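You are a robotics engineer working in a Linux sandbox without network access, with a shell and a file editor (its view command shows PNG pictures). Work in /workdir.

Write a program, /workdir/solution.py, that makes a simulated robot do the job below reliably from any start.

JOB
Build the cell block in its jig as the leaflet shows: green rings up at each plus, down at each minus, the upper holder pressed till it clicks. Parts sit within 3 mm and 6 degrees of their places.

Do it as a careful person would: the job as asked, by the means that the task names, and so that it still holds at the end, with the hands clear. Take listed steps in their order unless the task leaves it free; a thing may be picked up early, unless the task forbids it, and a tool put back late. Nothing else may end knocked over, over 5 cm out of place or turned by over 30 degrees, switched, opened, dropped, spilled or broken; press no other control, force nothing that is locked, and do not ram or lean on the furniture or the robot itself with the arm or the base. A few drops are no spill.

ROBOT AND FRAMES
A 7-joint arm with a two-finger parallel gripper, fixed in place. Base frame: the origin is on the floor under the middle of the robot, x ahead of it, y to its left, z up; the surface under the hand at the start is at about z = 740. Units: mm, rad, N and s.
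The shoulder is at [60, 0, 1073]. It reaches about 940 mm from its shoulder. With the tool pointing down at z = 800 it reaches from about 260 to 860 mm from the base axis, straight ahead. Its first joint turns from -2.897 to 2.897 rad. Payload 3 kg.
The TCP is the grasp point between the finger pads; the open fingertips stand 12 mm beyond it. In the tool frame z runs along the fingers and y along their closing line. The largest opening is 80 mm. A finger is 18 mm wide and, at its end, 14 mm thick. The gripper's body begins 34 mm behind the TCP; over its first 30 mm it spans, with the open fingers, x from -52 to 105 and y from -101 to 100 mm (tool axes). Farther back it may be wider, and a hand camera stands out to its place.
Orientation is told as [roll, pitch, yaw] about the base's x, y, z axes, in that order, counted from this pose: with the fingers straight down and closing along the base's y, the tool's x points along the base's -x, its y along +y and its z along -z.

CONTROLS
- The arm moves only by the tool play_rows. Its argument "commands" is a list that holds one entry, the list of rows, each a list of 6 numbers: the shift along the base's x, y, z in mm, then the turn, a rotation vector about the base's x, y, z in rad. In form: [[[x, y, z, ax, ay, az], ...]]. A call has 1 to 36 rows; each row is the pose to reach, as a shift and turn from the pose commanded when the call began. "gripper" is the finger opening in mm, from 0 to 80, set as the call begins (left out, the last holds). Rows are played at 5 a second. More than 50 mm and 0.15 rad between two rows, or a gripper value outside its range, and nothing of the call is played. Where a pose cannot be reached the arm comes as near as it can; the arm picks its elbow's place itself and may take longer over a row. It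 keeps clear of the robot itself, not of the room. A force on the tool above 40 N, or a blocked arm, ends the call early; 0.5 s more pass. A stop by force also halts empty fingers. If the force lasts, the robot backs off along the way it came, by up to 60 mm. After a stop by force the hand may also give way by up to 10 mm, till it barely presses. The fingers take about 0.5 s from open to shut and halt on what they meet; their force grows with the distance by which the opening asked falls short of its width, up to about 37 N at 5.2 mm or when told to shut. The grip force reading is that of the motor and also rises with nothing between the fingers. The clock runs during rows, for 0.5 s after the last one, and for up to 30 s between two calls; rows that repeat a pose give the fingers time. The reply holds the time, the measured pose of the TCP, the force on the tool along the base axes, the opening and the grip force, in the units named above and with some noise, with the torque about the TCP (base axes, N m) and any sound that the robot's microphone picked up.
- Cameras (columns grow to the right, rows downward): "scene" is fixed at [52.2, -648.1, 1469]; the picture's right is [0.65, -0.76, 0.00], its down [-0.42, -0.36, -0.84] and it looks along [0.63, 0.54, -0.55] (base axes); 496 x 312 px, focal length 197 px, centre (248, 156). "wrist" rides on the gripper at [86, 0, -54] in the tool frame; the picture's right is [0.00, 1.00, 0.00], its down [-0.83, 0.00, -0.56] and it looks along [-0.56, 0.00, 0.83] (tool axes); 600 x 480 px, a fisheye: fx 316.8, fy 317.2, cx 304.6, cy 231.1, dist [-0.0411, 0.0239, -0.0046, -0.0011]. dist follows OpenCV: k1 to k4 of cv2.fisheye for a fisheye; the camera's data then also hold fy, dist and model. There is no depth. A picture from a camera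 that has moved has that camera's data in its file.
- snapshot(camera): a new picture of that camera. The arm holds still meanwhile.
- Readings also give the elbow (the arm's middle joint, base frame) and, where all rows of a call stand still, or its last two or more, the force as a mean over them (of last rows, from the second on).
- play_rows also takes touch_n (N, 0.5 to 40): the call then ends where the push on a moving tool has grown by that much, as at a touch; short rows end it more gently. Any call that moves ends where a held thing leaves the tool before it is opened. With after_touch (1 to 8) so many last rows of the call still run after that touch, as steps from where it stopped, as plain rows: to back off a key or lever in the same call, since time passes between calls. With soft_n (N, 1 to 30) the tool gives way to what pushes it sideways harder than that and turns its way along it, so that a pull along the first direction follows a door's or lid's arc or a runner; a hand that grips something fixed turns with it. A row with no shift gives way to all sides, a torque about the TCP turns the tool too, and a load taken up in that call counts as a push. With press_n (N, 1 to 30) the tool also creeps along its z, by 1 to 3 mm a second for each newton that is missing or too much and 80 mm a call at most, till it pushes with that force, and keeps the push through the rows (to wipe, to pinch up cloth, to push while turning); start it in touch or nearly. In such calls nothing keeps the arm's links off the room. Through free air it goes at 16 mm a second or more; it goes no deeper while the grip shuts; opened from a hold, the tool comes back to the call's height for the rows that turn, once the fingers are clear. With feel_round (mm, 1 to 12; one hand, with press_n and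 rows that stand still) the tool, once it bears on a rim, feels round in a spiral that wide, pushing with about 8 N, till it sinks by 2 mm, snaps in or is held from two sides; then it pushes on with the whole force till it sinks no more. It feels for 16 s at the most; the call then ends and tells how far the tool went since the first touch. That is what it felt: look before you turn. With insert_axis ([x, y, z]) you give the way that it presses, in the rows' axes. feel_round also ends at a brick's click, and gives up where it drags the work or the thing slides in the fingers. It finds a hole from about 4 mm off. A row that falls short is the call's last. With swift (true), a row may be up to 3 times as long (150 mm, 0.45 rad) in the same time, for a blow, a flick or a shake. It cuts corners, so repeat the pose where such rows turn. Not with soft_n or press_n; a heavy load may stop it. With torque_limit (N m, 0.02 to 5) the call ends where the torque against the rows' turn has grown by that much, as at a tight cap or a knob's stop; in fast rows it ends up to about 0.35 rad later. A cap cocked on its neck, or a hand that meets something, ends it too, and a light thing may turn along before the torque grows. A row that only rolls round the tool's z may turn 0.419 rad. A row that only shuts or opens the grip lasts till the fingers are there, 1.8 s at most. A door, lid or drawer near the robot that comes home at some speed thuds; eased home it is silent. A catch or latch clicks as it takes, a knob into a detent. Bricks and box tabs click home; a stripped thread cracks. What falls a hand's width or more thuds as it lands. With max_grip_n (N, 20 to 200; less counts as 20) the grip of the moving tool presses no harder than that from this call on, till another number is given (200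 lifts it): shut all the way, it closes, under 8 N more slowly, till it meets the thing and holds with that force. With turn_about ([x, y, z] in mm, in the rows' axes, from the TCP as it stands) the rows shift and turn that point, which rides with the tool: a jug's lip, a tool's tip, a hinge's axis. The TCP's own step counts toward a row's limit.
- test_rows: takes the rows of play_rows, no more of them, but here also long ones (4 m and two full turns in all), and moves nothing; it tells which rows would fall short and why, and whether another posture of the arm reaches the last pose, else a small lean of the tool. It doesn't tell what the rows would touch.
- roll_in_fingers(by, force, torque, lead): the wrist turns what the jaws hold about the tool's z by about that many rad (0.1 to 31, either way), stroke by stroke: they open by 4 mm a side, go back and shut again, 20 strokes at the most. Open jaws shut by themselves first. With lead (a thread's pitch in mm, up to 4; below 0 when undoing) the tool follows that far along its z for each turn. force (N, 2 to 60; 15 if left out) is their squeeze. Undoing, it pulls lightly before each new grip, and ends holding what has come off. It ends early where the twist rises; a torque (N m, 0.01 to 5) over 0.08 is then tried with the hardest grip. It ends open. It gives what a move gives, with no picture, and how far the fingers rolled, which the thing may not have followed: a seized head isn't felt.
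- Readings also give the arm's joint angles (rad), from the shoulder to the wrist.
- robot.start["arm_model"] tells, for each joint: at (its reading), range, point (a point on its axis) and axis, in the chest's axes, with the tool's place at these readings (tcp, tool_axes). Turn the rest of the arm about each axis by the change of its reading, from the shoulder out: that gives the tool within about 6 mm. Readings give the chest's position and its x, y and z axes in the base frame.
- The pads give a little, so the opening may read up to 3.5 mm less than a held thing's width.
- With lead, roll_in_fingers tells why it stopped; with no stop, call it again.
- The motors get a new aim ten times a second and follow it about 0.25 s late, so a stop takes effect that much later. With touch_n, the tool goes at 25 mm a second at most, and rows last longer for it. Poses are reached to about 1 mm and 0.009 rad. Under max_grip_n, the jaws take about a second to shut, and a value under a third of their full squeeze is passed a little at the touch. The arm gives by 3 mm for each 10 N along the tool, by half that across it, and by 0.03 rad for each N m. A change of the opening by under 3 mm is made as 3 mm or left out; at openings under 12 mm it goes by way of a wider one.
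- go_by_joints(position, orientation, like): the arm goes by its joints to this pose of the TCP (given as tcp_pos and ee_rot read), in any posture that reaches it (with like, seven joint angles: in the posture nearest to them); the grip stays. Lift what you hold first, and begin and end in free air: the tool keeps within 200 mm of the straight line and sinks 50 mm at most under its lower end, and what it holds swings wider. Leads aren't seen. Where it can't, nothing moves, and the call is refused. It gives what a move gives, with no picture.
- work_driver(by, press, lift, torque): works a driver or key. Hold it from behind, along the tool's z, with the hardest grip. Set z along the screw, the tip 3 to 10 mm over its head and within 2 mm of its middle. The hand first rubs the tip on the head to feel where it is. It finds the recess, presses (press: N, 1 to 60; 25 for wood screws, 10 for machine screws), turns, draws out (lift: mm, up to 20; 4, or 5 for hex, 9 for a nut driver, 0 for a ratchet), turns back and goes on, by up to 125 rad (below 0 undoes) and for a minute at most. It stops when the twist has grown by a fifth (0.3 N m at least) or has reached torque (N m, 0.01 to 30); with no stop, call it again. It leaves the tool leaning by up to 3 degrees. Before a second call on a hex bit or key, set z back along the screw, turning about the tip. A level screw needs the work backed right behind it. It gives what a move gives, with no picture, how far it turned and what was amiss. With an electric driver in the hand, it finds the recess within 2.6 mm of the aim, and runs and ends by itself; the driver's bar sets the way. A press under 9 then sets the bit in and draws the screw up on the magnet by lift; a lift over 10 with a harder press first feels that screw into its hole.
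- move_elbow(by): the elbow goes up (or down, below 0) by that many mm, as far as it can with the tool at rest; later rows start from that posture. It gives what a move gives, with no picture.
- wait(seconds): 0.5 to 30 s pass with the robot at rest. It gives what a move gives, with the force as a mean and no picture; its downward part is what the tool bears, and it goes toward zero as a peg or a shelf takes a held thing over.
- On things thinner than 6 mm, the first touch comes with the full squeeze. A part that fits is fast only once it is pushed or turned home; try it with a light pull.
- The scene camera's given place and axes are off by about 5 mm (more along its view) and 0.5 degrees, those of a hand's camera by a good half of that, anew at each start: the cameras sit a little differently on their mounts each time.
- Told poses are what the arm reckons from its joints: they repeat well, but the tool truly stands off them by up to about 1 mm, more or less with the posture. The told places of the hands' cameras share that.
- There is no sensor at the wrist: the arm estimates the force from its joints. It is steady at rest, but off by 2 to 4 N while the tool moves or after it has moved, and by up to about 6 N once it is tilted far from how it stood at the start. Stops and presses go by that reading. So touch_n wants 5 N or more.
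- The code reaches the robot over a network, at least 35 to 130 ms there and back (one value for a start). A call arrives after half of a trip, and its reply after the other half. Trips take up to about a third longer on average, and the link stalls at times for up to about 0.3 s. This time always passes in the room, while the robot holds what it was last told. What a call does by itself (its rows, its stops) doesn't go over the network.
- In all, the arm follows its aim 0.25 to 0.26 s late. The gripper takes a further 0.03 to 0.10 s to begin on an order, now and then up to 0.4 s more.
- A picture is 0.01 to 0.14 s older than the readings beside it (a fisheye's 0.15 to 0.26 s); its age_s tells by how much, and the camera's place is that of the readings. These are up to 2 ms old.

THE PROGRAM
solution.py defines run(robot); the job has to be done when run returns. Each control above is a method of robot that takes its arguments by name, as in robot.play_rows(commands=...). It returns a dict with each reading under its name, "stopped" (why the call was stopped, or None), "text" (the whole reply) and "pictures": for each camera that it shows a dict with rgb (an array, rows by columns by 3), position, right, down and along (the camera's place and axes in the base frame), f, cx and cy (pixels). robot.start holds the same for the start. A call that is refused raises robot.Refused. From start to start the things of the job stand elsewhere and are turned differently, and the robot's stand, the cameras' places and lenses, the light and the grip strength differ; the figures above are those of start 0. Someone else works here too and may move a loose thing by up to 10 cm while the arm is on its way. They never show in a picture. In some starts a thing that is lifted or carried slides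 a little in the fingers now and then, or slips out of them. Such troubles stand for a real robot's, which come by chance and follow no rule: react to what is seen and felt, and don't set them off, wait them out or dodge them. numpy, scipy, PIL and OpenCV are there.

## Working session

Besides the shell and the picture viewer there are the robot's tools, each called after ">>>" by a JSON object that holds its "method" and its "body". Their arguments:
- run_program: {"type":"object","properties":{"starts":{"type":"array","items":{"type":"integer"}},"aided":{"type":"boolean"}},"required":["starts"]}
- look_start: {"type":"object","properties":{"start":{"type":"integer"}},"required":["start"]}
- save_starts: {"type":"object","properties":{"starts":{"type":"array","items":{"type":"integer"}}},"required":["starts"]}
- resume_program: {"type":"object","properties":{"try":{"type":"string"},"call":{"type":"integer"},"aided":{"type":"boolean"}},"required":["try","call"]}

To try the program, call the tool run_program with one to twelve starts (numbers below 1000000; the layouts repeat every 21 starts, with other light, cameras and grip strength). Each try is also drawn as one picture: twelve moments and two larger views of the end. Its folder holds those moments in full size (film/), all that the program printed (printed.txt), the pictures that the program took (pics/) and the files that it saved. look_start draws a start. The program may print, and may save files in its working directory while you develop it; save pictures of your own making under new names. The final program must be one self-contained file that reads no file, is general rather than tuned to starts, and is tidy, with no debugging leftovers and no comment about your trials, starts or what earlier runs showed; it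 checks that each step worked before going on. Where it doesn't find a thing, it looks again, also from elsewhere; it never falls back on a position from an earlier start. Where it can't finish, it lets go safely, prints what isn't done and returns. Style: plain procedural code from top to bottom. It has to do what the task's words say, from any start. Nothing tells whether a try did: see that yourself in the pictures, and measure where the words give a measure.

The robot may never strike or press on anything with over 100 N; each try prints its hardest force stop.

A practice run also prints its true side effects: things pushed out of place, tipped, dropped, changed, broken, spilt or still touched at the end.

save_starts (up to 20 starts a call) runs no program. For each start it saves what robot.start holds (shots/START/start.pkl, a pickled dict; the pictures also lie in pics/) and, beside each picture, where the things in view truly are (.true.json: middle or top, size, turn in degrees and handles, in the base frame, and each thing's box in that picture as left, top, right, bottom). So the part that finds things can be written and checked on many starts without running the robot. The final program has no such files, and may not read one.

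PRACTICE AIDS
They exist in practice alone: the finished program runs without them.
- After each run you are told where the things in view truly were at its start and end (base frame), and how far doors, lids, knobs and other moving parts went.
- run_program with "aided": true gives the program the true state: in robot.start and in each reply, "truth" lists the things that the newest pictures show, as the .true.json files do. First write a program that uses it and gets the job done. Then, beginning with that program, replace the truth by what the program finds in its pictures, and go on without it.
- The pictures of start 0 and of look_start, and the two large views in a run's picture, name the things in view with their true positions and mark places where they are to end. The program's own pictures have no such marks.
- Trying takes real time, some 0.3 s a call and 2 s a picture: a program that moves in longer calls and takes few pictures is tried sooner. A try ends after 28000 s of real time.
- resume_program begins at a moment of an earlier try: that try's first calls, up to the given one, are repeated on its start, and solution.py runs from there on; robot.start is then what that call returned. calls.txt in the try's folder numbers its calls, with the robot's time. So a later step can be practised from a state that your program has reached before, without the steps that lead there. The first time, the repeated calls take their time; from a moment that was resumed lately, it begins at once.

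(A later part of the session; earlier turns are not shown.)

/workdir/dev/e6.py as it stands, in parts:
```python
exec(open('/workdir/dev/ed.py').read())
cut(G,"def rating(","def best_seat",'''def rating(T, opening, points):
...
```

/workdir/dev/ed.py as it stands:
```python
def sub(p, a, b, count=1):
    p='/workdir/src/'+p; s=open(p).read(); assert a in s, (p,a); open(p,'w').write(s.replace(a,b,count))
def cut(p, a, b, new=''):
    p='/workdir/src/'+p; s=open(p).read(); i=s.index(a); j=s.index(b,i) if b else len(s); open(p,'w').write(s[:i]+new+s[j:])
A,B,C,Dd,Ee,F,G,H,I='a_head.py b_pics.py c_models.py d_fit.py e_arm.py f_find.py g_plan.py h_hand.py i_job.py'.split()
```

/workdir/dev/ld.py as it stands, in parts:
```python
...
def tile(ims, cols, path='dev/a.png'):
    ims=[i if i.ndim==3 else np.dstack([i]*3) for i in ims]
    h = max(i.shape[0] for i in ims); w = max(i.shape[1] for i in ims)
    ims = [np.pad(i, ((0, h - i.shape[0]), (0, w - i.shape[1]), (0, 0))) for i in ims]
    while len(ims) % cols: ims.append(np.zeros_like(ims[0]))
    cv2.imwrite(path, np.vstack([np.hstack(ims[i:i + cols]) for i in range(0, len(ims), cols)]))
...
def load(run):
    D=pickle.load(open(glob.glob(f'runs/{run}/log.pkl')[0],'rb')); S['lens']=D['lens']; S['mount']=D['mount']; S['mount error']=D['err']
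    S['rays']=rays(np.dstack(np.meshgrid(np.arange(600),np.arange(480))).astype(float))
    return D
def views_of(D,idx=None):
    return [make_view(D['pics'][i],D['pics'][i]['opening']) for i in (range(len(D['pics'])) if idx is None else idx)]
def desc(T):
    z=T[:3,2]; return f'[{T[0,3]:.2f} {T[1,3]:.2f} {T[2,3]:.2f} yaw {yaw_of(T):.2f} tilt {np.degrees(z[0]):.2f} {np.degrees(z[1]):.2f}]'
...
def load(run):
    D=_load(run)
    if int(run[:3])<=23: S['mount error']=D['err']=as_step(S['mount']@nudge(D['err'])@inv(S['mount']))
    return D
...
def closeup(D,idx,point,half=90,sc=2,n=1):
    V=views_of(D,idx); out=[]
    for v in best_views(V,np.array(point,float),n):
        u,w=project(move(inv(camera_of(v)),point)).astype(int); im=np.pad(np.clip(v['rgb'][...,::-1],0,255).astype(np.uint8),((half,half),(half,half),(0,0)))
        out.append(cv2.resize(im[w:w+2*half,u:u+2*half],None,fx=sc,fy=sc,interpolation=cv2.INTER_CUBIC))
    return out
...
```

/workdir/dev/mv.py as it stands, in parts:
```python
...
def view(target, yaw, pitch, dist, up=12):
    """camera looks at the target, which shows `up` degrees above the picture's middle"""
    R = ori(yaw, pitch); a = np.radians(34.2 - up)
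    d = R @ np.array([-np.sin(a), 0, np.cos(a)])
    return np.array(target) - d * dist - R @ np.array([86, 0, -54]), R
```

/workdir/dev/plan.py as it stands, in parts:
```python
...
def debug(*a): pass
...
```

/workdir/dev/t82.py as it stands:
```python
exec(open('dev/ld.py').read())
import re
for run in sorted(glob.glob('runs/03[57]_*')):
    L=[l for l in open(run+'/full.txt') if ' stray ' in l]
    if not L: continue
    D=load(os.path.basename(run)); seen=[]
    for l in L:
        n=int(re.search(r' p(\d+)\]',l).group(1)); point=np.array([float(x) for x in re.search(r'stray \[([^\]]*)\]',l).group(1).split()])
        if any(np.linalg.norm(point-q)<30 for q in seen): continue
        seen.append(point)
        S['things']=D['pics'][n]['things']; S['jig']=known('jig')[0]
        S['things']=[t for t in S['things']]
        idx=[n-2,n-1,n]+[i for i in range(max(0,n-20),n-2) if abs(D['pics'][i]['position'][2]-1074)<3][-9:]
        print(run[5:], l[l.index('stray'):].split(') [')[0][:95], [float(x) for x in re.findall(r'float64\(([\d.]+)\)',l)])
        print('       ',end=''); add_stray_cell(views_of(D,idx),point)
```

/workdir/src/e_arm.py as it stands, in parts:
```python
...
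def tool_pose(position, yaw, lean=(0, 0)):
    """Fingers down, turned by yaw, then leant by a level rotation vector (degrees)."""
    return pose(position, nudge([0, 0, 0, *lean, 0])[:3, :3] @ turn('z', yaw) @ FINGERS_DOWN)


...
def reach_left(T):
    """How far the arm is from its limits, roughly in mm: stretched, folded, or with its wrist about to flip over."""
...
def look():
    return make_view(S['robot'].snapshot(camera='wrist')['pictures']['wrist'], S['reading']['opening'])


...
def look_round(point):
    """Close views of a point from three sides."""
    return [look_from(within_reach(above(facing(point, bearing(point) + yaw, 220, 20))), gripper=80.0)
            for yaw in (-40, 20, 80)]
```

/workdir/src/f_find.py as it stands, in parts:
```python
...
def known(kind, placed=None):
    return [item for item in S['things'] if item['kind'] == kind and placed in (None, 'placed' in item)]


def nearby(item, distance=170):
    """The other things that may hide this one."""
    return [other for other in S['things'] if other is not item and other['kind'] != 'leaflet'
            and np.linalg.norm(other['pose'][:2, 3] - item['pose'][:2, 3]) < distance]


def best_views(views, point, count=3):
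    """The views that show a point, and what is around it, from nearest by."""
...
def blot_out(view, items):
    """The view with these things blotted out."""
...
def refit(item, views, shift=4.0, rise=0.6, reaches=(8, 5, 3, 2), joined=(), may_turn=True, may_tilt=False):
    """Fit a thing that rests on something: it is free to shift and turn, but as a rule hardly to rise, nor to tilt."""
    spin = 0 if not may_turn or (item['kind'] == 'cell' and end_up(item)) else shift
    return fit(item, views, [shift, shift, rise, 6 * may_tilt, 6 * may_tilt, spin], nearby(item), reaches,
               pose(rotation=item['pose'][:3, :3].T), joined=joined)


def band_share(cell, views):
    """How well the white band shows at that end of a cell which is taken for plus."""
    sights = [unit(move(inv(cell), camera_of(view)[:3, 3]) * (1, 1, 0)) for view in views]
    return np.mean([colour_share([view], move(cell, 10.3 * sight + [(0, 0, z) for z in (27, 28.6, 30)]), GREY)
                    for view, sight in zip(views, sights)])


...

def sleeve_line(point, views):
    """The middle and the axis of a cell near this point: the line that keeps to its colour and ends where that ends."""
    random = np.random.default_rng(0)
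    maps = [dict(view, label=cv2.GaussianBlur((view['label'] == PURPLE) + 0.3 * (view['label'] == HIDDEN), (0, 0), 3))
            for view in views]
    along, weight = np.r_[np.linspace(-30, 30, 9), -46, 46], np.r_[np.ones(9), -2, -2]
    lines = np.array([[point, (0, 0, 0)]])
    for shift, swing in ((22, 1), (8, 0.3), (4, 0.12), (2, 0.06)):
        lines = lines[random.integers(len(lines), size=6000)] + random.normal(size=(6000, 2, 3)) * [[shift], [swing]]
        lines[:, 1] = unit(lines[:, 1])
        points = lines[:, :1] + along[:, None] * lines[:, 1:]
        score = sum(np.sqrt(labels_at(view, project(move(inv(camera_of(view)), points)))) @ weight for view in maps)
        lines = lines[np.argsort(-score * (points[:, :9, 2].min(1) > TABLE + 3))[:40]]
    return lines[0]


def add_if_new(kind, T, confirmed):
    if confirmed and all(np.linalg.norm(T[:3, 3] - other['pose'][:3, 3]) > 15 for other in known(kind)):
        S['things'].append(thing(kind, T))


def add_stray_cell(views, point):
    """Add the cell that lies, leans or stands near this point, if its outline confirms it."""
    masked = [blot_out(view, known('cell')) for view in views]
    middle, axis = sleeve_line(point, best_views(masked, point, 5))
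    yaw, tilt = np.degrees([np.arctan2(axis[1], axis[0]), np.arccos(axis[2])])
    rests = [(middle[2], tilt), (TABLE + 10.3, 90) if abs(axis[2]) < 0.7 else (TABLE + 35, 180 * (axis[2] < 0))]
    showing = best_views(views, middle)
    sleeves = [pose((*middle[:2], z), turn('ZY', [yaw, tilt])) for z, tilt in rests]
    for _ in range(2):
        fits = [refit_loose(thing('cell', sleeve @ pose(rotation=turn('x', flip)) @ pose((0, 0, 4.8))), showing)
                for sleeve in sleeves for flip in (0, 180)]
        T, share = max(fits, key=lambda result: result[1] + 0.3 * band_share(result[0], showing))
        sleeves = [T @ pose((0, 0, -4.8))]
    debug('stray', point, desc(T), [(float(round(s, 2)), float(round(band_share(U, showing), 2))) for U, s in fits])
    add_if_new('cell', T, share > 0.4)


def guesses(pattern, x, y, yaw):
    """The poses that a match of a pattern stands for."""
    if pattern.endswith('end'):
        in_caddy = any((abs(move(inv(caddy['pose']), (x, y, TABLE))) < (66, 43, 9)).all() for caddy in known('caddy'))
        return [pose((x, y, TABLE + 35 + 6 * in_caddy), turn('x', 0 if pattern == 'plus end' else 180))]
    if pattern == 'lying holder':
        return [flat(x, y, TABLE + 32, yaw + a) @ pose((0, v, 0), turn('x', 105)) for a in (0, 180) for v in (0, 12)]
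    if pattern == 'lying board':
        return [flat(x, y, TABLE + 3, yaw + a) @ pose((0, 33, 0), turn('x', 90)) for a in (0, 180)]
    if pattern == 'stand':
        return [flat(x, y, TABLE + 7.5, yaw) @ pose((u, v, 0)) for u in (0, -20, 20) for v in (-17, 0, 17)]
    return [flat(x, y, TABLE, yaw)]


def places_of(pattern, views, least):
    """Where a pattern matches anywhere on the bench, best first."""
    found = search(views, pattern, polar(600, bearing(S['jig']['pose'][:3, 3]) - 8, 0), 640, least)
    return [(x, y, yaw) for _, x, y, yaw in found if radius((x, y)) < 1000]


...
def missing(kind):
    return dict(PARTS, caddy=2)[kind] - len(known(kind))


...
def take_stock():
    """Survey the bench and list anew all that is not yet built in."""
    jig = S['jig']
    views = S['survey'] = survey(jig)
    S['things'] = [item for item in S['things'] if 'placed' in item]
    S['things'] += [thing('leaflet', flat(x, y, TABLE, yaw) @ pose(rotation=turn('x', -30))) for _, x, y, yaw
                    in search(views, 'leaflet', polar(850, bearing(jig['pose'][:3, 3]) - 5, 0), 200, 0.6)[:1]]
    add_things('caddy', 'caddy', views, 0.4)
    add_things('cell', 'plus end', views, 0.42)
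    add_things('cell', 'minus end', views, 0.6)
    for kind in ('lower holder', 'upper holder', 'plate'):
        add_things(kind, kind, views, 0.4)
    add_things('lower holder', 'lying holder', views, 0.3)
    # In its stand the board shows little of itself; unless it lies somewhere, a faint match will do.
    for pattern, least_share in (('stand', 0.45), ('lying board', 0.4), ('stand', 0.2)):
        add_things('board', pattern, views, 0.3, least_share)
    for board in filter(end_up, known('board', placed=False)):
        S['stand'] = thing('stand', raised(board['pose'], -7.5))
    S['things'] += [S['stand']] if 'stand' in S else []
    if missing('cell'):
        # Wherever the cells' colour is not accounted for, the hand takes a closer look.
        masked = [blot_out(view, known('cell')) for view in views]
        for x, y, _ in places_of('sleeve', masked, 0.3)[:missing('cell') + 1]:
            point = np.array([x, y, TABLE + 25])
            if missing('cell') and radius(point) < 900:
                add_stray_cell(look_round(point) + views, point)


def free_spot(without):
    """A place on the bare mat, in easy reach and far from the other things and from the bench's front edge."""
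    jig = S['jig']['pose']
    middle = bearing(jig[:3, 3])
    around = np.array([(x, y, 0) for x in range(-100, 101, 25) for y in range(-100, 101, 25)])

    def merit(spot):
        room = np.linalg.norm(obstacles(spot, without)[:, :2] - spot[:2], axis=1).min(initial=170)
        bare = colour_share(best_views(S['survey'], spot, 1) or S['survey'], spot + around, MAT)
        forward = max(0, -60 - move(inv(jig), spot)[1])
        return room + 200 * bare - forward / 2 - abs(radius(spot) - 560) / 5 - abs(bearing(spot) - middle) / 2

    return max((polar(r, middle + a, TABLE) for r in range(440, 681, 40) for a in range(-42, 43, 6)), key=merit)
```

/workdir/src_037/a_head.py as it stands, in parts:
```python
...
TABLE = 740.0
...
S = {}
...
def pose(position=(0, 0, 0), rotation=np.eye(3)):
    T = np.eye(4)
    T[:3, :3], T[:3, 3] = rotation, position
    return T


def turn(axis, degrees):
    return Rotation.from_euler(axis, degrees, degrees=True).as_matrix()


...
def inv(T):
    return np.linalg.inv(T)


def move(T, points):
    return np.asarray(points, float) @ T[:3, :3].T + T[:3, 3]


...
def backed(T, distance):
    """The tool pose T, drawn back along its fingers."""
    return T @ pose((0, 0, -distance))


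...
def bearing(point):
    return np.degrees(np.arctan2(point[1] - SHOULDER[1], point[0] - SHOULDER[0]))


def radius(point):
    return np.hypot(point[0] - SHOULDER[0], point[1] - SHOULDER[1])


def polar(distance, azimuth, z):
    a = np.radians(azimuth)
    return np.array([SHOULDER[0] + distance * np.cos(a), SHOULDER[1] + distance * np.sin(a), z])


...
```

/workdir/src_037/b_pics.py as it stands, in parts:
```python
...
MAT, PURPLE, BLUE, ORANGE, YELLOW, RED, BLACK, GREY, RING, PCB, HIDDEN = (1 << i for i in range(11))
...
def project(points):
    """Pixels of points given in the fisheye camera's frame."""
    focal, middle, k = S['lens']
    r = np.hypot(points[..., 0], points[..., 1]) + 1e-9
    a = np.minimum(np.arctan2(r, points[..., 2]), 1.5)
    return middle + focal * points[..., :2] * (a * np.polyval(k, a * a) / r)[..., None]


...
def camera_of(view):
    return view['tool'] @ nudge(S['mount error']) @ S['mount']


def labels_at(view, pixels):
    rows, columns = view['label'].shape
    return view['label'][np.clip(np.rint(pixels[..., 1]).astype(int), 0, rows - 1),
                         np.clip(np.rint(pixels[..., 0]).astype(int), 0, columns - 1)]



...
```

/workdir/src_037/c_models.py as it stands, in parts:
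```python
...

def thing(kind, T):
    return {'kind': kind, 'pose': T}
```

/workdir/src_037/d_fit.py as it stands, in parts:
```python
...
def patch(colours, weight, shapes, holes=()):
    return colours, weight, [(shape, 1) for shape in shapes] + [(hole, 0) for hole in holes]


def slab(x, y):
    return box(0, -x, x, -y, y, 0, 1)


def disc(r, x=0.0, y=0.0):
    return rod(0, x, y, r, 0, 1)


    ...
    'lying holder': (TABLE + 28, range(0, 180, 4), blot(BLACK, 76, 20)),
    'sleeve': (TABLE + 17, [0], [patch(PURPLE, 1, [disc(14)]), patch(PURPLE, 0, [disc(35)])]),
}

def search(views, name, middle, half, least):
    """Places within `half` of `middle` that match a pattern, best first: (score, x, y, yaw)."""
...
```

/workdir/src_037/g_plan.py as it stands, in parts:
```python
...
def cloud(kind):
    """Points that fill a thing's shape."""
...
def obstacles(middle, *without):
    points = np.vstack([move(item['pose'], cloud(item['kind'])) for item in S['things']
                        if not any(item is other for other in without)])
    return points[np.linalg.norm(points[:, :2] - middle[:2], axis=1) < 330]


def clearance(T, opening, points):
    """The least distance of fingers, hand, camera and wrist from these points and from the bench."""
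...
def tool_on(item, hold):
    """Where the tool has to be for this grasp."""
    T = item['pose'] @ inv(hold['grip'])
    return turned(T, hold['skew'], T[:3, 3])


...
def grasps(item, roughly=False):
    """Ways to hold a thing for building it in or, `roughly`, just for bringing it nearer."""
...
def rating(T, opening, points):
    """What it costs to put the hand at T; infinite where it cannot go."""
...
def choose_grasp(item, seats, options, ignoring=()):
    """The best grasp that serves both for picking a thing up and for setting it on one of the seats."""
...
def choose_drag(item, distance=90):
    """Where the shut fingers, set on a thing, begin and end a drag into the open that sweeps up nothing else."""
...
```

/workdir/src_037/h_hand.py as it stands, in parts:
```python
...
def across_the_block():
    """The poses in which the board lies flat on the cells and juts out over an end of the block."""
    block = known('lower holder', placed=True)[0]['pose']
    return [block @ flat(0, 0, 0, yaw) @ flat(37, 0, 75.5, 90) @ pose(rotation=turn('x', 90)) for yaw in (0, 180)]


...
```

```bash
cd /workdir && for s in 54 59 72 74; do echo == $s; awk '/STEP board/{f=1} f' runs/037_start$s/full.txt | grep -v -E 'CHECKPOINT|straight|propped' | head -32 | cut -c1-170; done
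```

```text
== 54
[731 p180] STEP board
[735 p182] locate board [0.2  0.42 0.41] 0.83
[735 p182] inspect [-0.02 -0.34  0.02 -1.   -0.    0.03] [-0.46 -0.59 -7.14  1.    0.01 -0.89]
[735 p182] PART board [671.98 533.16 747.5 ] [150.45  -3.45  -6.09] [25.    0.   66.58]
[737 p183] locate stand [-0.76 -0.59  1.  ] 0.97
[739 p184] locate stand [ 0.42 -0.45  0.34] 0.96
[739 p184] locate stand [-0.16  0.19 -0.1 ] 0.96
[742 p184] pick board [ 0.18 -0.29  0.25 -0.12 -0.12  0.  ] width 0.6 41.9
[748 p184] landed [-1.5  -0.61 -2.14  0.27  0.46  0.11] [1.4, -1.5, 3.7]
[755 p184] pick board [-0.56  0.5   0.5  -0.11  0.06 -0.  ] width 0.6 41.7
[757 p184] >> stopped in row 6: the held thing left the tool; the commande {'heard': 'thud'} [526.9, 348.9, 920.2]
board: the board slipped out of the fingers
[778 p193] STEP board
[778 p193] PART board [540.6  384.72 742.54] [71.79  0.    0.  ] [-0. 13. 33.]
[780 p194] locate board [-0.57 -0.04  1.05] 0.81
[782 p195] locate board [-0.05  0.07 -0.09] 0.84
[782 p195] locate board [ 0.02 -0.05  0.05] 0.83
[789 p195] pick board [-0.1  -0.05  4.05 -0.    0.17  0.15] width 64.8 42.1
[791 p195] >> stopped in row 16: the held thing left the tool; the command {} [592.9, 80.8, 919.2]
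board: the board slipped out of the fingers
[818 p207] placed [ 0.28  0.13 -8.1 ] [ 0.    0.   -6.17] 0.06
[818 p207] in seat [  1.61  -1.14 -11.7   -1.71   8.38  -4.42] 0.06666666666666667
[818 p207] STEP board
board: no board was found
[845 p219] placed [-0.86  0.19 -7.05] [ 0.    0.   -6.88] 0.06
[845 p219] in seat [ 2.12  4.12 -0.04  6.07 -8.4  -9.48] 0.08181818181818182
[845 p219] STEP board
board: no board was found
[872 p231] placed [ 0.54  0.11 -8.84] [ 0.    0.   -5.97] 0.07
[872 p231] in seat [  2.45   0.26  -0.32   3.13 -15.48 -11.54] 0.07643312101910828
[872 p231] STEP board
board: no board was found
== 59
[791 p199] STEP board
[795 p201] locate board [-0.44  0.99  0.72] 0.91
[795 p201] inspect [ 0.01 -0.21  0.14 -0.7  -0.    0.01] [-0.12 -0.78 -6.77  0.7  -0.    0.17]
[795 p201] PART board [665.34 609.44 747.5 ] [163.06  -8.74 -28.7 ] [70.   0.  68.5]
[797 p202] locate stand [-0.62 -1.43  0.65] 0.96
[799 p203] locate stand [-0.44 -0.04  0.58] 0.99
[799 p203] locate stand [0.08 0.04 0.04] 0.97
[806 p203] pick board [ 0.14 -0.12  0.04  0.2   0.42 -0.14] width 0.6 45.7
[808 p203] FORCED DROP board [583.4 611.9 919.5]
[809 p203] >> None {'heard': 'thud'} [501.7, 516.3, 919.4]
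board: the board was dropped on purpose
[830 p212] STEP board
board: the board is out of reach
[851 p221] STEP board
board: the board is out of reach
[878 p233] placed [0. 0. 0.] [ 0.  0. -0.] 0.0
[878 p233] in seat [  1.16  -7.48  17.25 -13.65   1.87   0.97] 0.09859154929577464
[878 p233] STEP board
board: no board was found
[899 p242] STEP board
board: the board is out of reach
[926 p254] placed [ 8.39  2.57 -3.23] [0.   0.   0.29] 0.05
[926 p254] in seat [  2.3   -2.55  14.59 -11.02  -5.14  -2.19] 0.05862068965517241
[926 p254] STEP board
board: no board was found
[947 p263] STEP board
board: the board is out of reach
[968 p272] STEP board
board: the board is out of reach
[995 p284] placed [0. 0. 0.] [ 0.  0. -0.] 0.0
[995 p284] in seat [-6.28  5.49  0.67 -2.06 12.15 -1.28] 0.06222222222222222
[995 p284] STEP board
== 72
[474 p111] STEP board
[478 p113] locate board [ 0.79 -0.24 -0.36] 0.86
[478 p113] inspect [-0.    0.25 -0.06  0.6   0.    0.03] [ 0.3   0.12 -7.24 -0.6   0.    0.05]
[478 p113] PART board [739.62 525.66 747.5 ] [ 20.65   4.94 -13.1 ] [-25.     0.    67.17]
[480 p114] locate stand [-0.61 -1.15  1.02] 0.96
[482 p115] locate stand [-0.19  0.11 -0.14] 0.83
[482 p115] locate stand [ 0.17 -0.   -0.01] 0.9
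[485 p115] pick board [ 0.41 -0.25 -0.48  0.11  0.08 -0.04] width 0.7 37.7
[490 p115] landed [-0.15 -0.52 -0.34 -0.05  0.23  0.28] [-3.3, -2.9, 8.5]
[497 p115] pick board [ 0.05 -0.24 -0.2   0.23 -0.23 -0.11] width 0.7 36.6
[499 p115] FORCED DROP board [399.8 445.7 920. ]
[500 p115] >> None {'heard': 'thud'} [455.2, 346.8, 920.0]
board: the board was dropped on purpose
[527 p127] placed [0. 0. 0.] [0. 0. 0.] 0.0
[527 p127] in seat [0. 0. 3. 0. 0. 0.] 0.0
[527 p127] STEP board
board: no board was found
[554 p139] placed [0. 0. 0.] [0. 0. 0.] 0.0
[554 p139] in seat [-4.27 -2.26  7.32 -9.33 21.07  6.43] 0.056910569105691054
[554 p139] STEP board
board: no board was found
[581 p151] placed [0. 0. 0.] [0. 0. 0.] 0.0
[581 p151] in seat [ 7.24 -1.58 18.68  7.38 -7.5  -0.19] 0.023890784982935155
[581 p151] STEP board
board: no board was found
[608 p163] placed [0. 0. 0.] [0. 0. 0.] 0.0
[608 p163] in seat [ -0.84  -9.5    9.69 -27.88  13.71   6.09] 0.07142857142857142
[608 p163] STEP board
board: no board was found
[635 p175] placed [0. 0. 0.] [0. 0. 0.] 0.0
[635 p175] in seat [ -5.94  -4.85   6.74 -26.51  25.6   13.21] 0.10572687224669604
[635 p175] STEP board
== 74
[535 p132] STEP board
[539 p134] locate board [ 0.73 -0.07 -1.38] 0.93
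[539 p134] inspect [-0.01  0.33  0.02  0.78 -0.    0.02] [-0.41 -0.04 -6.49 -0.78  0.    0.05]
[539 p134] PART board [751.2  575.68 747.5 ] [  0.49   0.19 -22.  ] [-70.     0.    67.83]
[542 p135] locate stand [-1.05  0.15  0.12] 0.99
[544 p136] locate stand [ 0.83 -0.07 -0.07] 0.85
[544 p136] locate stand [-0.85  0.02  0.22] 0.9
[550 p136] pick board [ 0.93 -0.03 -0.16 -0.25 -0.29  0.08] width 0.8 37.1
[552 p136] FORCED DROP board [661.4 557.9 919.9]
[553 p136] >> None {'heard': 'thud'} [557.7, 461.5, 919.8]
board: the board was dropped on purpose
[574 p145] STEP board
board: the board is out of reach
[595 p154] STEP board
board: the board is out of reach
[616 p163] STEP board
board: the board is out of reach
[637 p172] STEP board
board: the board is out of reach
[658 p181] STEP board
board: the board is out of reach
[679 p190] STEP board
board: the board is out of reach
[702 p199] STEP board
board: the board is out of reach
[723 p208] STEP board
board: the board is out of reach
Stopped: gave up on the board. Not done: board; upper holder; nickel plate 1; nickel plate 2; nickel plate 3
[726 p208] END 1466.2
```

```bash
cd /workdir && cat > dev/t81.py <<'E'
exec(open('dev/ld.py').read())
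ims=[]
for s,idx,p in ((54,range(196,208),(585,124,826)),(59,range(204,213),(730,629,751)),(72,range(116,125),(401,445,773)),(74,range(137,146),(745,533,758))):
    D=load(f'037_start{s}')
    c=closeup(D,idx,p,110,1.7,3); ims+=c+[np.zeros((9,9,3),np.uint8)]*(3-len(c))
tile(ims,6)
E
python dev/t81.py
```

```text
(no output)
```

View /workdir/dev/a.png

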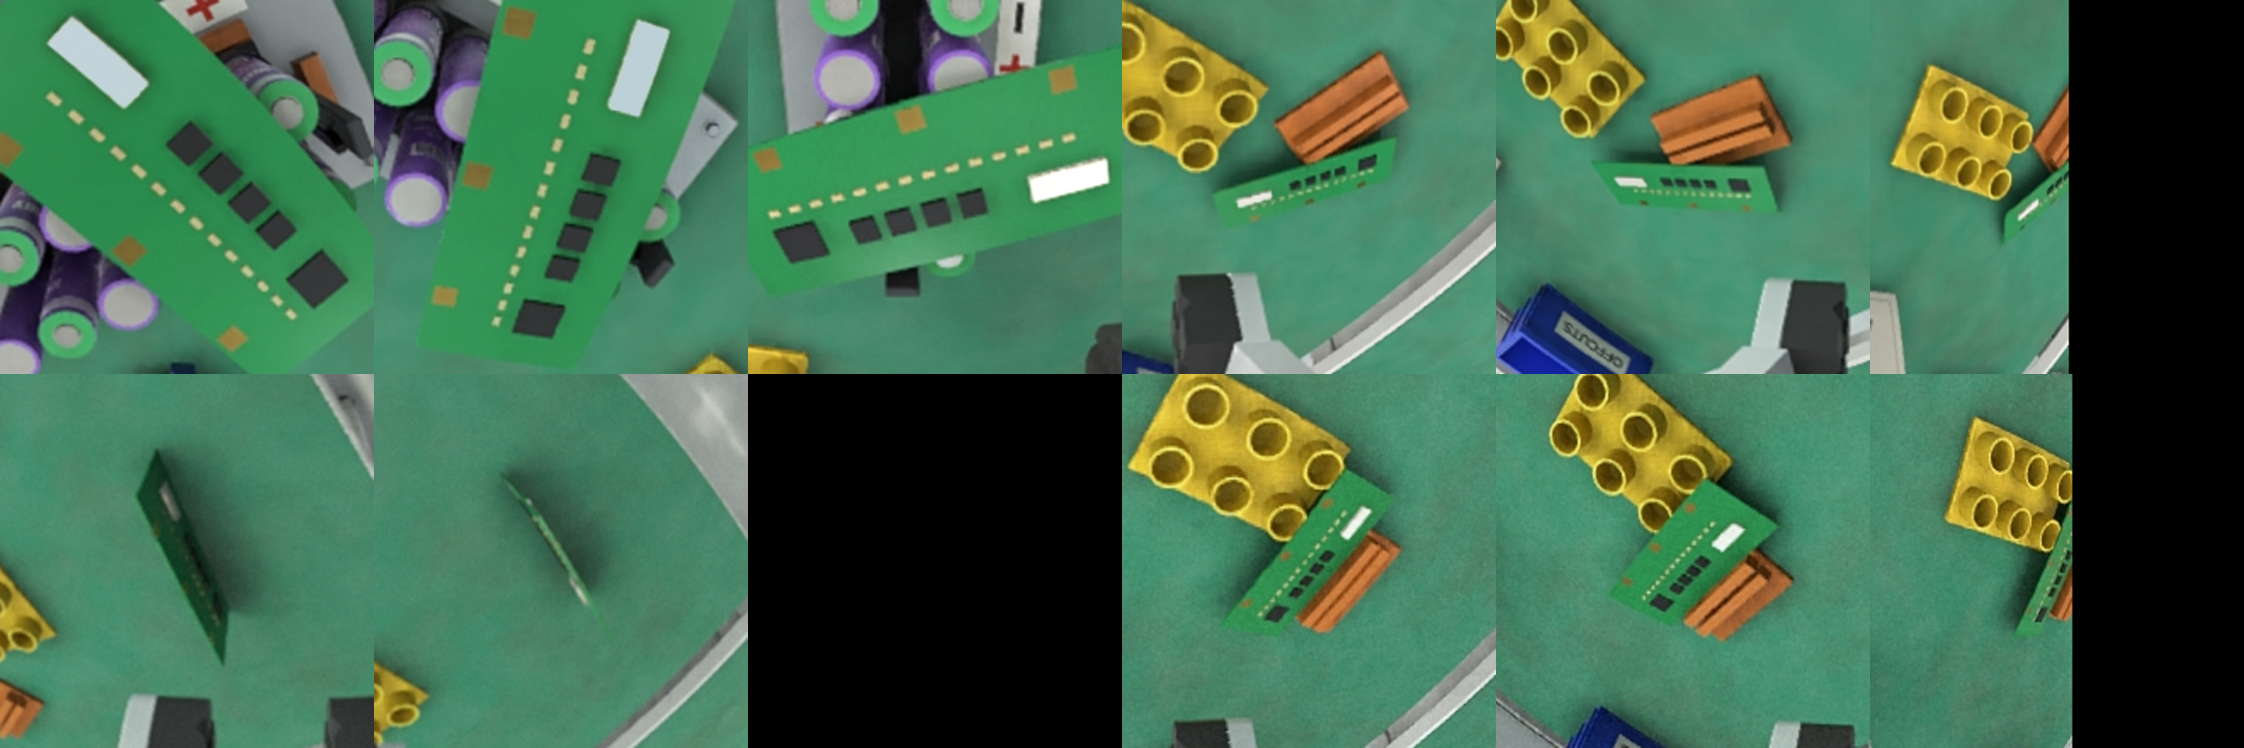

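```bash
cd /workdir && python - <<'E'
exec(open('/workdir/dev/ed.py').read())
sub(C,"def thing(kind, T):","""# Each part as a mere line or sheet: its colour, the height of its middle, and its half sizes.
BODIES = {'lower holder': (BLACK, 8, (74, 30, 0)), 'cell': (PURPLE, -4.8, (0, 0, 33)),
          'board': (PCB | RING, 33, (77, 0, 33)), 'upper holder': (BLUE, 9, (74, 30, 0)), 'plate': (GREY, 0, (22, 27, 0))}


def thing(kind, T):""")
sub(Dd,"""    'sleeve': (TABLE + 17, [0], [patch(PURPLE, 1, [disc(14)]), patch(PURPLE, 0, [disc(35)])]),
""","""    'stray cell': (TABLE + 17, [0], [patch(PURPLE, 1, [disc(14)]), patch(PURPLE, 0, [disc(35)])]),
    'stray board': (TABLE + 33, range(0, 180, 10), [patch(PCB | RING, 2, [slab(65, 10)])]),
    'stray lower holder': (TABLE + 25, range(0, 180, 15), [patch(BLACK, 1, [slab(65, 15)])]),
    'stray upper holder': (TABLE + 25, range(0, 180, 15), [patch(BLUE, 1, [slab(65, 15)])]),
""")
cut(F,"def sleeve_line","def add_if_new",'''def body_pose(kind, point, views, floor):
    """By random trials, the pose near a point in which a part's body keeps to its colour and ends where that ends."""
    colour, _, half = BODIES[kind]
    maps = [dict(view, label=np.sqrt(cv2.GaussianBlur(((view['label'] & colour) > 0) + 0.3 * (view['label'] == HIDDEN),
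                                                      (0, 0), 3))) for view in views]
    probes = np.array(list(product(*(np.r_[np.linspace(5 - h, h - 5, 5), -h - 9, h + 9] if h else [0] for h in half))))
    inside = (abs(probes) <= half).all(1)
    weight = np.where(inside, 1 / inside.sum(), -0.5 / (~inside).sum())
    random, middles, turns = np.random.default_rng(0), point[None], Rotation.identity(1)
    for shift, swing in ((25, 2), (12, 0.4), (6, 0.15), (3, 0.07), (1.5, 0.03)):
        chosen = random.integers(len(middles), size=5000)
        middles = middles[chosen] + random.normal(0, shift, (5000, 3))
        turns = Rotation.from_rotvec(random.normal(0, swing, (5000, 3))) * turns[chosen]
        points = middles[:, None] + probes @ turns.inv().as_matrix()
        score = sum(labels_at(view, project(move(inv(camera_of(view)), points))) @ weight for view in maps)
        best = np.argsort(-score * (points[:, inside, 2].min(1) > floor - 3))[:40]
        middles, turns = middles[best], turns[best]
    return pose(middles[0], turns[0].as_matrix())


''')
cut(F,"def add_stray_cell","def guesses",'''def add_stray(kind, views, point, floor=TABLE):
    """Add the part that lies, leans or stands near this point, above the level `floor`, if its outline confirms it."""
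    masked = [blot_out(view, [item for item in known(kind) if item['pose'][2, 3] > floor - 10]) for view in views]
    body, middle = body_pose(kind, point, best_views(masked, point, 5), floor), pose((0, 0, BODIES[kind][1]))
    showing = best_views(views, body[:3, 3])
    for reaches in ((12, 8, 5, 3, 2), (5, 3, 2)):
        fits = [refit(thing(kind, body @ pose(rotation=turn('x', flip)) @ inv(middle)), showing, 4.0, 4.0, reaches,
                      may_tilt=True) for flip in (0, 180)]
        T, share = max(fits, key=lambda result: result[1] + 0.3 * (kind == 'cell') * band_share(result[0], showing))
        body = T @ middle
    debug('stray', point, kind, desc(T), [round(float(s), 2) for U, s in fits])
    add_if_new(kind, T, share > 0.42)


''')
cut(F,"    if missing('cell'):\n        # Wherever","def free_spot",'''    # Wherever the colour of a missing part is not accounted for, the hand takes a closer look.
    for kind in filter(missing, ('lower holder', 'cell', 'board', 'upper holder')):
        masked = [blot_out(view, known(kind)) for view in views]
        for x, y, _ in places_of(f'stray {kind}', masked, 0.3)[:missing(kind) + 1]:
            point = np.array([x, y, TABLE + 25])
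            if missing(kind) and radius(point) < 900:
                add_stray(kind, look_round(point) + views, point)


''')
E
sed -i 's/add_stray_cell(views_of(D,idx),point)/add_stray("cell",views_of(D,idx),point)/; s/\[float(x) for x in re.findall.*$/max([float(x) for x in re.findall(r"float64\\(([\\d.]+)\\), np",l)]))/' dev/t82.py; time python dev/t82.py 2>&1 | grep -v propped | sed 's/stray \[[^]]*\]//; s/yaw [^ ]* //' | paste - - | cut -c1-200
```

```text
035_start54  [806.23 -287.09 750.39 tilt -12.49 -55.91] [(np.floa 0.7	        cell [806.17 -287.09 750.45 tilt -12.46 -55.92] [0.7, 0.52]
035_start54  [586.15 402.96 749.28 tilt -55.81 -12.94] [(np.float64( 0.79	        cell [586.14 402.97 749.31 tilt -55.81 -12.96] [0.8, 0.57]
035_start54  [481.12 354.14 749.54 tilt 41.92 39.04] [(np.float64(0. 0.75	        cell [481.11 354.13 749.58 tilt 41.91 39.05] [0.76, 0.44]
035_start54  [421.82 342.05 749.49 tilt 54.91 16.35] [(np.float64(0.7 0.76	        cell [421.87 342.07 749.39 tilt 54.94 16.26] [0.78, 0.45]
037_start54  [775.15 -153.55 749.17 tilt -41.34 39.67] [(np.float 0.72	        cell [775.10 -153.56 749.53 tilt -41.23 39.79] [0.75, 0.56]
037_start54  [588.01 335.80 749.37 tilt 52.33 23.32] [(np.float64(0.7 0.72	        cell [588.01 335.81 749.37 tilt 52.33 23.33] [0.74, 0.47]
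037_start54  [608.87 -63.58 749.31 tilt 36.08 -44.51] [(np.float64(0 0.73	        cell [608.91 -63.58 749.20 tilt 36.06 -44.52] [0.72, 0.49]
037_start54  [439.77 429.56 749.01 tilt 50.26 -27.51] [(np.float64( 0.73	        cell [439.78 429.58 748.98 tilt 50.23 -27.56] [0.73, 0.51]
037_start55  [655.13 473.24 748.45 tilt -42.13 38.84] [(np.float64(0 0.82	        cell [655.14 473.20 748.48 tilt -42.02 38.94] [0.81, 0.54]
037_start55  [511.56 392.74 748.64 tilt 49.92 -28.13] [(np.float64(0 0.73	        cell [511.60 392.75 748.44 tilt 49.86 -28.23] [0.72, 0.5]
037_start55  [711.84 125.49 748.46 tilt 56.36 -10.32] [(np.float64(0. 0.75	        cell [711.87 125.51 748.33 tilt 56.36 -10.30] [0.74, 0.47]
037_start55  [489.59 -113.24 749.36 tilt 1.65 57.24] [(np.float64(0 0.85	        cell [489.73 -113.24 749.31 tilt 1.57 57.25] [0.83, 0.59]
037_start55  [423.75 366.52 748.48 tilt 36.75 -43.95] [(np.float64(0. 0.81	        cell [423.71 366.50 748.41 tilt 36.78 -43.93] [0.81, 0.58]
037_start58  [605.77 391.25 749.73 tilt 50.07 -27.84] [(np.float64(0. 0.73	        cell [605.80 391.31 749.73 tilt 50.03 -27.91] [0.72, 0.49]
037_start58  [625.05 -92.20 749.83 tilt 25.12 -51.50] [(np.float64(0 0.78	        cell [625.13 -92.24 749.80 tilt 24.89 -51.60] [0.77, 0.51]
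037_start58  [465.55 -324.00 749.82 tilt 3.42 57.19] [(np.float64 0.78	        cell [465.69 -324.01 749.78 tilt 3.42 57.19] [0.79, 0.57]
037_start59  [636.09 353.99 749.49 tilt -20.79 -53.39] [(np.float64( 0.74	        cell [636.04 353.81 749.76 tilt -20.76 -53.39] [0.71, 0.52]
037_start59  [468.29 -139.62 750.11 tilt -40.65 40.37] [(np.float6 0.88	        cell [468.30 -139.58 749.88 tilt -40.60 40.43] [0.89, 0.58]
037_start59  [505.28 441.11 750.20 tilt 33.63 -46.39] [(np.float64(0. 0.75	        cell [505.44 441.15 750.06 tilt 33.45 -46.50] [0.76, 0.5]
037_start59  [643.29 22.01 753.68 tilt 2.40 56.93] [(np.float64(0.71) 0.83	        cell [643.49 22.01 753.51 tilt 2.24 56.96] [0.86, 0.75]
037_start59  [493.11 -64.96 749.15 tilt 12.80 -55.83] [(np.float64(0. 0.73	        cell [493.18 -64.94 749.04 tilt 12.75 -55.84] [0.74, 0.51]
037_start64  [676.43 378.22 780.77 tilt -0.00 0.00] [(np.float64(0.1 0.75	        cell [676.50 378.22 781.30 tilt 0.18 0.12] [0.77, 0.19]
037_start64  [627.47 -125.15 749.97 tilt 33.38 -46.57] [(np.float 0.78	        cell [627.52 -125.21 749.84 tilt 33.09 -46.74] [0.8, 0.51]
037_start64  [870.69 174.22 752.69 tilt -19.05 -54.04] [(np.float64 0.18	        cell [879.76 183.05 785.19 tilt 19.58 52.79] [0.19, 0.18]
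037_start72  [678.05 -170.21 786.95 tilt -11.69 9.80] [(np.float6 0.68	        cell [678.03 -170.21 787.06 tilt -11.70 9.82] [0.68, 0.21]
037_start73  [584.44 332.54 750.30 tilt 35.74 -44.75] [(np.float64(0 0.74	        cell [584.47 332.56 750.32 tilt 35.76 -44.74] [0.75, 0.5]
037_start73  [557.74 395.12 750.81 tilt -29.56 -49.08] [(np.float64 0.75	        cell [558.16 395.66 750.79 tilt 29.53 49.03] [0.48, 0.32]
037_start73  [449.58 283.12 750.71 tilt 2.70 -57.22] [(np.float64(0. 0.83	        cell [449.63 283.14 751.00 tilt 2.66 -57.23] [0.83, 0.57]
037_start73  [619.19 364.77 750.27 tilt 32.52 -47.17] [(np.float64(0 0.73	        cell [619.25 364.68 750.40 tilt 32.38 -47.25] [0.74, 0.5]
037_start73  [918.91 120.45 750.96 tilt -21.39 -53.15] [(np.float64 0.29	        cell [922.32 128.30 786.74 tilt 14.73 54.37] [0.28, 0.28]
037_start73  [869.62 225.27 750.56 tilt 51.37 25.38] [(np.float64(0.3 0.77	        cell [869.36 225.30 751.30 tilt 51.35 25.37] [0.79, 0.4]
037_start73  [694.40 -143.81 758.45 tilt 51.73 -9.19] [(np.float64 0.47	        cell [685.14 -142.24 762.17 tilt -52.28 9.20] [0.49, 0.48]
037_start74  [542.72 448.89 748.82 tilt -46.14 33.97] [(np.float64(0. 0.84	        cell [542.71 448.89 748.85 tilt -46.14 33.96] [0.84, 0.53]
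real	0m16.821s
user	0m15.943s
sys	0m1.045s
```

```bash
cd /workdir && python - <<'E'
exec(open('/workdir/dev/ed.py').read())
sub(F,"""        fits = [refit(thing(kind, body @ pose(rotation=turn('x', flip)) @ inv(middle)), showing, 4.0, 4.0, reaches,
                      may_tilt=True) for flip in (0, 180)]
""","""        fits = [refit(thing(kind, body @ pose((0, 0, z), turn('x', flip)) @ inv(middle)), showing, 4.0, 4.0, reaches,
                      may_tilt=True) for flip in (0, 180) for z in (-7, 0, 7)]
""")
E
time python dev/t82.py 2>&1 | grep -v propped | sed 's/stray \[[^]]*\]//; s/yaw [^ ]* //' | paste - - | cut -c1-200 | grep -E 'start(73|72|64)'
cat > dev/t83.py <<'E'
exec(open('dev/ld.py').read())
for s,sv,idx in ((54,range(196,205),[205,206,207]),(59,range(204,213),[]),(72,range(116,125),[]),(74,range(137,146),[])):
    D=load(f'037_start{s}')
    S['things']=[t for t in D['pics'][sv[-1]+1]['things'] if t['kind']!='board']; S['jig']=known('jig')[0]
    V=views_of(D,sv)
    found=search(V,'stray board', polar(600, bearing(S['jig']['pose'][:3, 3]) - 8, 0), 640, 0.1)
    print(s,np.array(found[:4]))
    x,y,_=places_of('stray board',V,0.1)[0]
    add_stray('board',views_of(D,idx)+V,np.array([x,y,TABLE+25]))
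    if known('board'): print(known('board')[0]['pose'][:3,:3], move(known('board')[0]['pose'],(0,0,33)))
E
python dev/t83.py
```

```text
037_start64  [676.43 378.22 780.77 tilt -0.00 0.00] [(np.float64(0.1 0.75	        cell [676.49 378.22 781.31 tilt 0.17 0.13] [0.77, 0.77, 0.76, 0.23, 0.19, 0.18]
037_start64  [627.47 -125.15 749.97 tilt 33.38 -46.57] [(np.float 0.78	        cell [627.44 -125.18 750.23 tilt 33.44 -46.53] [0.41, 0.76, 0.35, 0.27, 0.44, 0.46]
037_start64  [870.69 174.22 752.69 tilt -19.05 -54.04] [(np.float64 0.18	        cell [873.29 188.98 798.36 tilt 11.79 51.37] [0.13, 0.16, 0.07, 0.12, 0.13, 0.18]
037_start72  [678.05 -170.21 786.95 tilt -11.69 9.80] [(np.float6 0.68	        cell [678.07 -170.22 787.01 tilt -11.63 9.78] [0.6, 0.68, 0.69, 0.24, 0.21, 0.22]
037_start73  [584.44 332.54 750.30 tilt 35.74 -44.75] [(np.float64(0 0.74	        cell [584.47 332.56 750.32 tilt 35.76 -44.74] [0.38, 0.75, 0.33, 0.29, 0.5, 0.46]
037_start73  [557.74 395.12 750.81 tilt -29.56 -49.08] [(np.float64 0.75	        cell [557.54 394.94 751.18 tilt -29.54 -49.08] [0.35, 0.68, 0.29, 0.29, 0.49, 0.44]
037_start73  [449.58 283.12 750.71 tilt 2.70 -57.22] [(np.float64(0. 0.83	        cell [449.69 283.12 750.58 tilt 2.61 -57.23] [0.39, 0.84, 0.39, 0.33, 0.55, 0.57]
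037_start73  [619.19 364.77 750.27 tilt 32.52 -47.17] [(np.float64(0 0.73	        cell [619.19 364.69 750.35 tilt 32.38 -47.25] [0.33, 0.73, 0.33, 0.28, 0.5, 0.45]
037_start73  [918.91 120.45 750.96 tilt -21.39 -53.15] [(np.float64 0.29	        cell [924.82 137.24 788.02 tilt 21.93 52.93] [0.27, 0.3, 0.23, 0.19, 0.25, 0.24]
037_start73  [869.62 225.27 750.56 tilt 51.37 25.38] [(np.float64(0.3 0.77	        cell [869.36 225.30 751.30 tilt 51.35 25.37] [0.41, 0.79, 0.4, 0.39, 0.4, 0.38]
037_start73  [694.40 -143.81 758.45 tilt 51.73 -9.19] [(np.float64 0.47	        cell [685.14 -142.24 762.17 tilt -52.28 9.20] [0.27, 0.49, 0.37, 0.36, 0.48, 0.34]
54 [[  1.29 601.64 118.87  20.  ]]
stray [601.64 118.87 765.  ] board [576.63 155.58 825.26 yaw -162.86 tilt 16.88 -54.75] [0.23, 0.86, 0.25, 0.16, 0.5, 0.37]
[[-0.96  0.    0.29]
 [-0.29 -0.   -0.96]
 [-0.   -1.    0.  ]] [586.35 124.04 825.38]
59 [[  1.34 706.2  601.27 140.  ]
 [  0.23 602.2  243.27  90.  ]
 [  0.23 612.2  207.27  90.  ]]
stray [706.2  601.27 765.  ] board [712.03 601.95 760.48 yaw 143.78 tilt 31.90 43.64] [0.56, 0.57, 0.56, 0.4, 0.39, 0.39]
[[-0.81  0.2   0.56]
 [ 0.59  0.27  0.76]
 [ 0.    0.94 -0.33]] [730.41 627.09 749.55]
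72 [[  0.54 399.59 424.06  70.  ]
 [  0.24 617.59 130.06  90.  ]]
stray [399.59 424.06 765.  ] board [476.00 408.23 835.38 yaw 16.92 tilt 2.02 53.04] [0.0, 0.0, 0.0, 0.0, 0.0, 0.0]
74 [[  1.51 733.   513.35   0.  ]
 [  0.26 615.   155.35  90.  ]]
stray [733.   513.35 765.  ] board [746.57 564.14 749.27 yaw -0.01 tilt 0.01 -55.26] [0.61, 0.61, 0.62, 0.38, 0.4, 0.4]
[[ 1.    0.    0.  ]
 [-0.    0.26 -0.96]
 [-0.    0.96  0.26]] [746.58 532.31 757.98]
real	0m33.793s
user	0m33.461s
sys	0m0.607s
```

```bash
cd /workdir && cat > dev/t84.py <<'E'
exec(open('dev/ld.py').read())
import zlib
for run,c in (('037_start74',574),('037_start59',830)):
    S.update(pickle.loads(zlib.decompress(open(f'runs/{run}/state_{c}.pkl','rb').read())))
    b=known('board')[0]; print(desc(b['pose']), b['pose'][2,:3], [ (t['kind'],t['pose'][:2,3].round()) for t in nearby(b,200)])
    t=time.time(); h=choose_grasp(b,across_the_block(),grasps(b,True)); print('grasp',h and (desc(tool_on(b,h)),inv(h['grip'])[:3,3]),time.time()-t)
    t=time.time(); T,sh=choose_drag(b); print('drag',T is not None and (desc(T),sh),time.time()-t)
    body=move(b['pose'],cloud('board')); m=body.mean(0); print(radius(m), min(radius(p) for p in body))
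    for yaw in range(0,360,30):
        print(yaw,[ (round(reach_left(U)),round(clearance(U,0,obstacles(m,b)),1), round(min(999,rating(U,0,obstacles(m,b))))) for U in [backed(tool_pose(m+(0,0,3+abs(t)/6),yaw)@pose(rotation=turn('y',t)),12) for t in (-45,-30,-15,15,30,45)]])
E
python dev/t84.py
```

```text
[746.64 564.19 749.19 yaw -0.03 tilt -0.02 -55.30] [-0.    0.97  0.26] [('caddy', array([703., 444.])), ('stand', array([750., 577.]))]
grasp ('[686.65 536.03 771.38 yaw 8.56 tilt 28.60 -12.99]', array([-60.,  14.,  33.])) 0.1298079490661621
drag False 0.17756056785583496
869.6155690386317 788.8457679913012
0 [(17, np.float64(-54.9), 999), (0, np.float64(6.5), 999), (-29, np.float64(12.0), 999), (-114, np.float64(12.0), 999), (-163, np.float64(12.0), 999), (-213, np.float64(12.0), 999)]
30 [(-11, np.float64(-54.9), 999), (16, np.float64(0.0), 999), (-19, np.float64(12.0), 999), (-125, np.float64(12.0), 999), (-186, np.float64(12.0), 999), (-246, np.float64(4.0), 999)]
60 [(29, np.float64(-54.9), 999), (11, np.float64(0.0), 999), (-23, np.float64(12.0), 999), (-122, np.float64(12.0), 999), (-179, np.float64(12.0), 999), (-235, np.float64(4.1), 999)]
90 [(-3, np.float64(-54.9), 999), (-16, np.float64(0.0), 999), (-38, np.float64(12.0), 999), (-104, np.float64(12.0), 999), (-144, np.float64(12.0), 999), (-184, np.float64(12.0), 999)]
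120 [(-69, np.float64(-54.9), 999), (-63, np.float64(10.8), 999), (-63, np.float64(12.0), 999), (-78, np.float64(12.0), 999), (-92, np.float64(12.0), 999), (-110, np.float64(4.2), 999)]
150 [(-147, np.float64(-54.9), 999), (-118, np.float64(12.0), 999), (-91, np.float64(12.0), 999), (-50, np.float64(12.0), 999), (-39, np.float64(12.0), 999), (-34, np.float64(6.7), 999)]
180 [(-213, np.float64(-54.9), 999), (-163, np.float64(12.0), 999), (-114, np.float64(12.0), 999), (-29, np.float64(12.0), 999), (0, np.float64(11.1), 999), (17, np.float64(0.0), 999)]
210 [(-246, np.float64(-54.9), 999), (-186, np.float64(12.0), 999), (-125, np.float64(12.0), 999), (-19, np.float64(12.0), 999), (16, np.float64(12.0), 6), (-11, np.float64(0.0), 999)]
240 [(-235, np.float64(-54.9), 999), (-179, np.float64(12.0), 999), (-122, np.float64(12.0), 999), (-23, np.float64(12.0), 999), (11, np.float64(12.0), 999), (29, np.float64(0.0), 999)]
270 [(-184, np.float64(-54.9), 999), (-144, np.float64(12.0), 999), (-104, np.float64(12.0), 999), (-38, np.float64(12.0), 999), (-16, np.float64(12.0), 999), (-3, np.float64(2.4), 999)]
300 [(-110, np.float64(-54.9), 999), (-92, np.float64(12.0), 999), (-78, np.float64(12.0), 999), (-63, np.float64(12.0), 999), (-63, np.float64(10.8), 999), (-69, np.float64(0.0), 999)]
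330 [(-34, np.float64(-54.9), 999), (-39, np.float64(12.0), 999), (-50, np.float64(12.0), 999), (-91, np.float64(12.0), 999), (-118, np.float64(12.0), 999), (-147, np.float64(12.0), 999)]
[712.08 602.03 760.35 yaw 143.78 tilt 31.93 43.65] [ 0.    0.94 -0.33] [('caddy', array([728., 476.])), ('stand', array([665., 610.]))]
grasp None 0.16803288459777832
drag False 0.517796516418457
916.9277289992489 875.7325369421542
0 [(-37, np.float64(-85.4), 999), (-53, np.float64(0.0), 999), (-80, np.float64(5.8), 999), (-158, np.float64(10.1), 999), (-204, np.float64(11.6), 999), (-251, np.float64(12.0), 999)]
30 [(-16, np.float64(-85.4), 999), (-33, np.float64(0.0), 999), (-68, np.float64(5.8), 999), (-172, np.float64(10.1), 999), (-232, np.float64(12.0), 999), (-291, np.float64(12.0), 999)]
60 [(-17, np.float64(-85.4), 999), (-35, np.float64(0.0), 999), (-69, np.float64(5.9), 999), (-171, np.float64(9.6), 999), (-230, np.float64(12.0), 999), (-288, np.float64(12.0), 999)]
90 [(-42, np.float64(-85.4), 999), (-58, np.float64(0.0), 999), (-83, np.float64(5.9), 999), (-156, np.float64(8.1), 999), (-199, np.float64(9.6), 999), (-243, np.float64(9.7), 999)]
120 [(-103, np.float64(-85.4), 999), (-102, np.float64(0.0), 999), (-106, np.float64(6.9), 999), (-130, np.float64(5.9), 999), (-149, np.float64(6.2), 999), (-171, np.float64(4.8), 999)]
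150 [(-181, np.float64(-85.4), 999), (-156, np.float64(8.6), 999), (-134, np.float64(9.0), 999), (-103, np.float64(5.9), 999), (-95, np.float64(6.2), 999), (-94, np.float64(0.0), 999)]
180 [(-251, np.float64(-85.4), 999), (-204, np.float64(11.6), 999), (-158, np.float64(10.1), 999), (-80, np.float64(5.8), 999), (-53, np.float64(6.2), 999), (-37, np.float64(0.0), 999)]
210 [(-291, np.float64(-85.4), 999), (-232, np.float64(12.0), 999), (-172, np.float64(10.1), 999), (-68, np.float64(5.8), 999), (-33, np.float64(6.2), 999), (-16, np.float64(0.0), 999)]
240 [(-288, np.float64(-85.4), 999), (-230, np.float64(12.0), 999), (-171, np.float64(9.6), 999), (-69, np.float64(5.9), 999), (-35, np.float64(6.2), 999), (-17, np.float64(0.0), 999)]
270 [(-243, np.float64(-85.4), 999), (-199, np.float64(9.6), 999), (-156, np.float64(8.1), 999), (-83, np.float64(5.9), 999), (-58, np.float64(6.2), 999), (-42, np.float64(4.2), 999)]
300 [(-171, np.float64(-85.4), 999), (-149, np.float64(6.2), 999), (-130, np.float64(5.9), 999), (-106, np.float64(6.9), 999), (-102, np.float64(7.2), 999), (-103, np.float64(0.0), 999)]
330 [(-94, np.float64(-85.4), 999), (-95, np.float64(3.8), 999), (-103, np.float64(5.9), 999), (-134, np.float64(9.0), 999), (-156, np.float64(8.6), 999), (-181, np.float64(0.0), 999)]
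```

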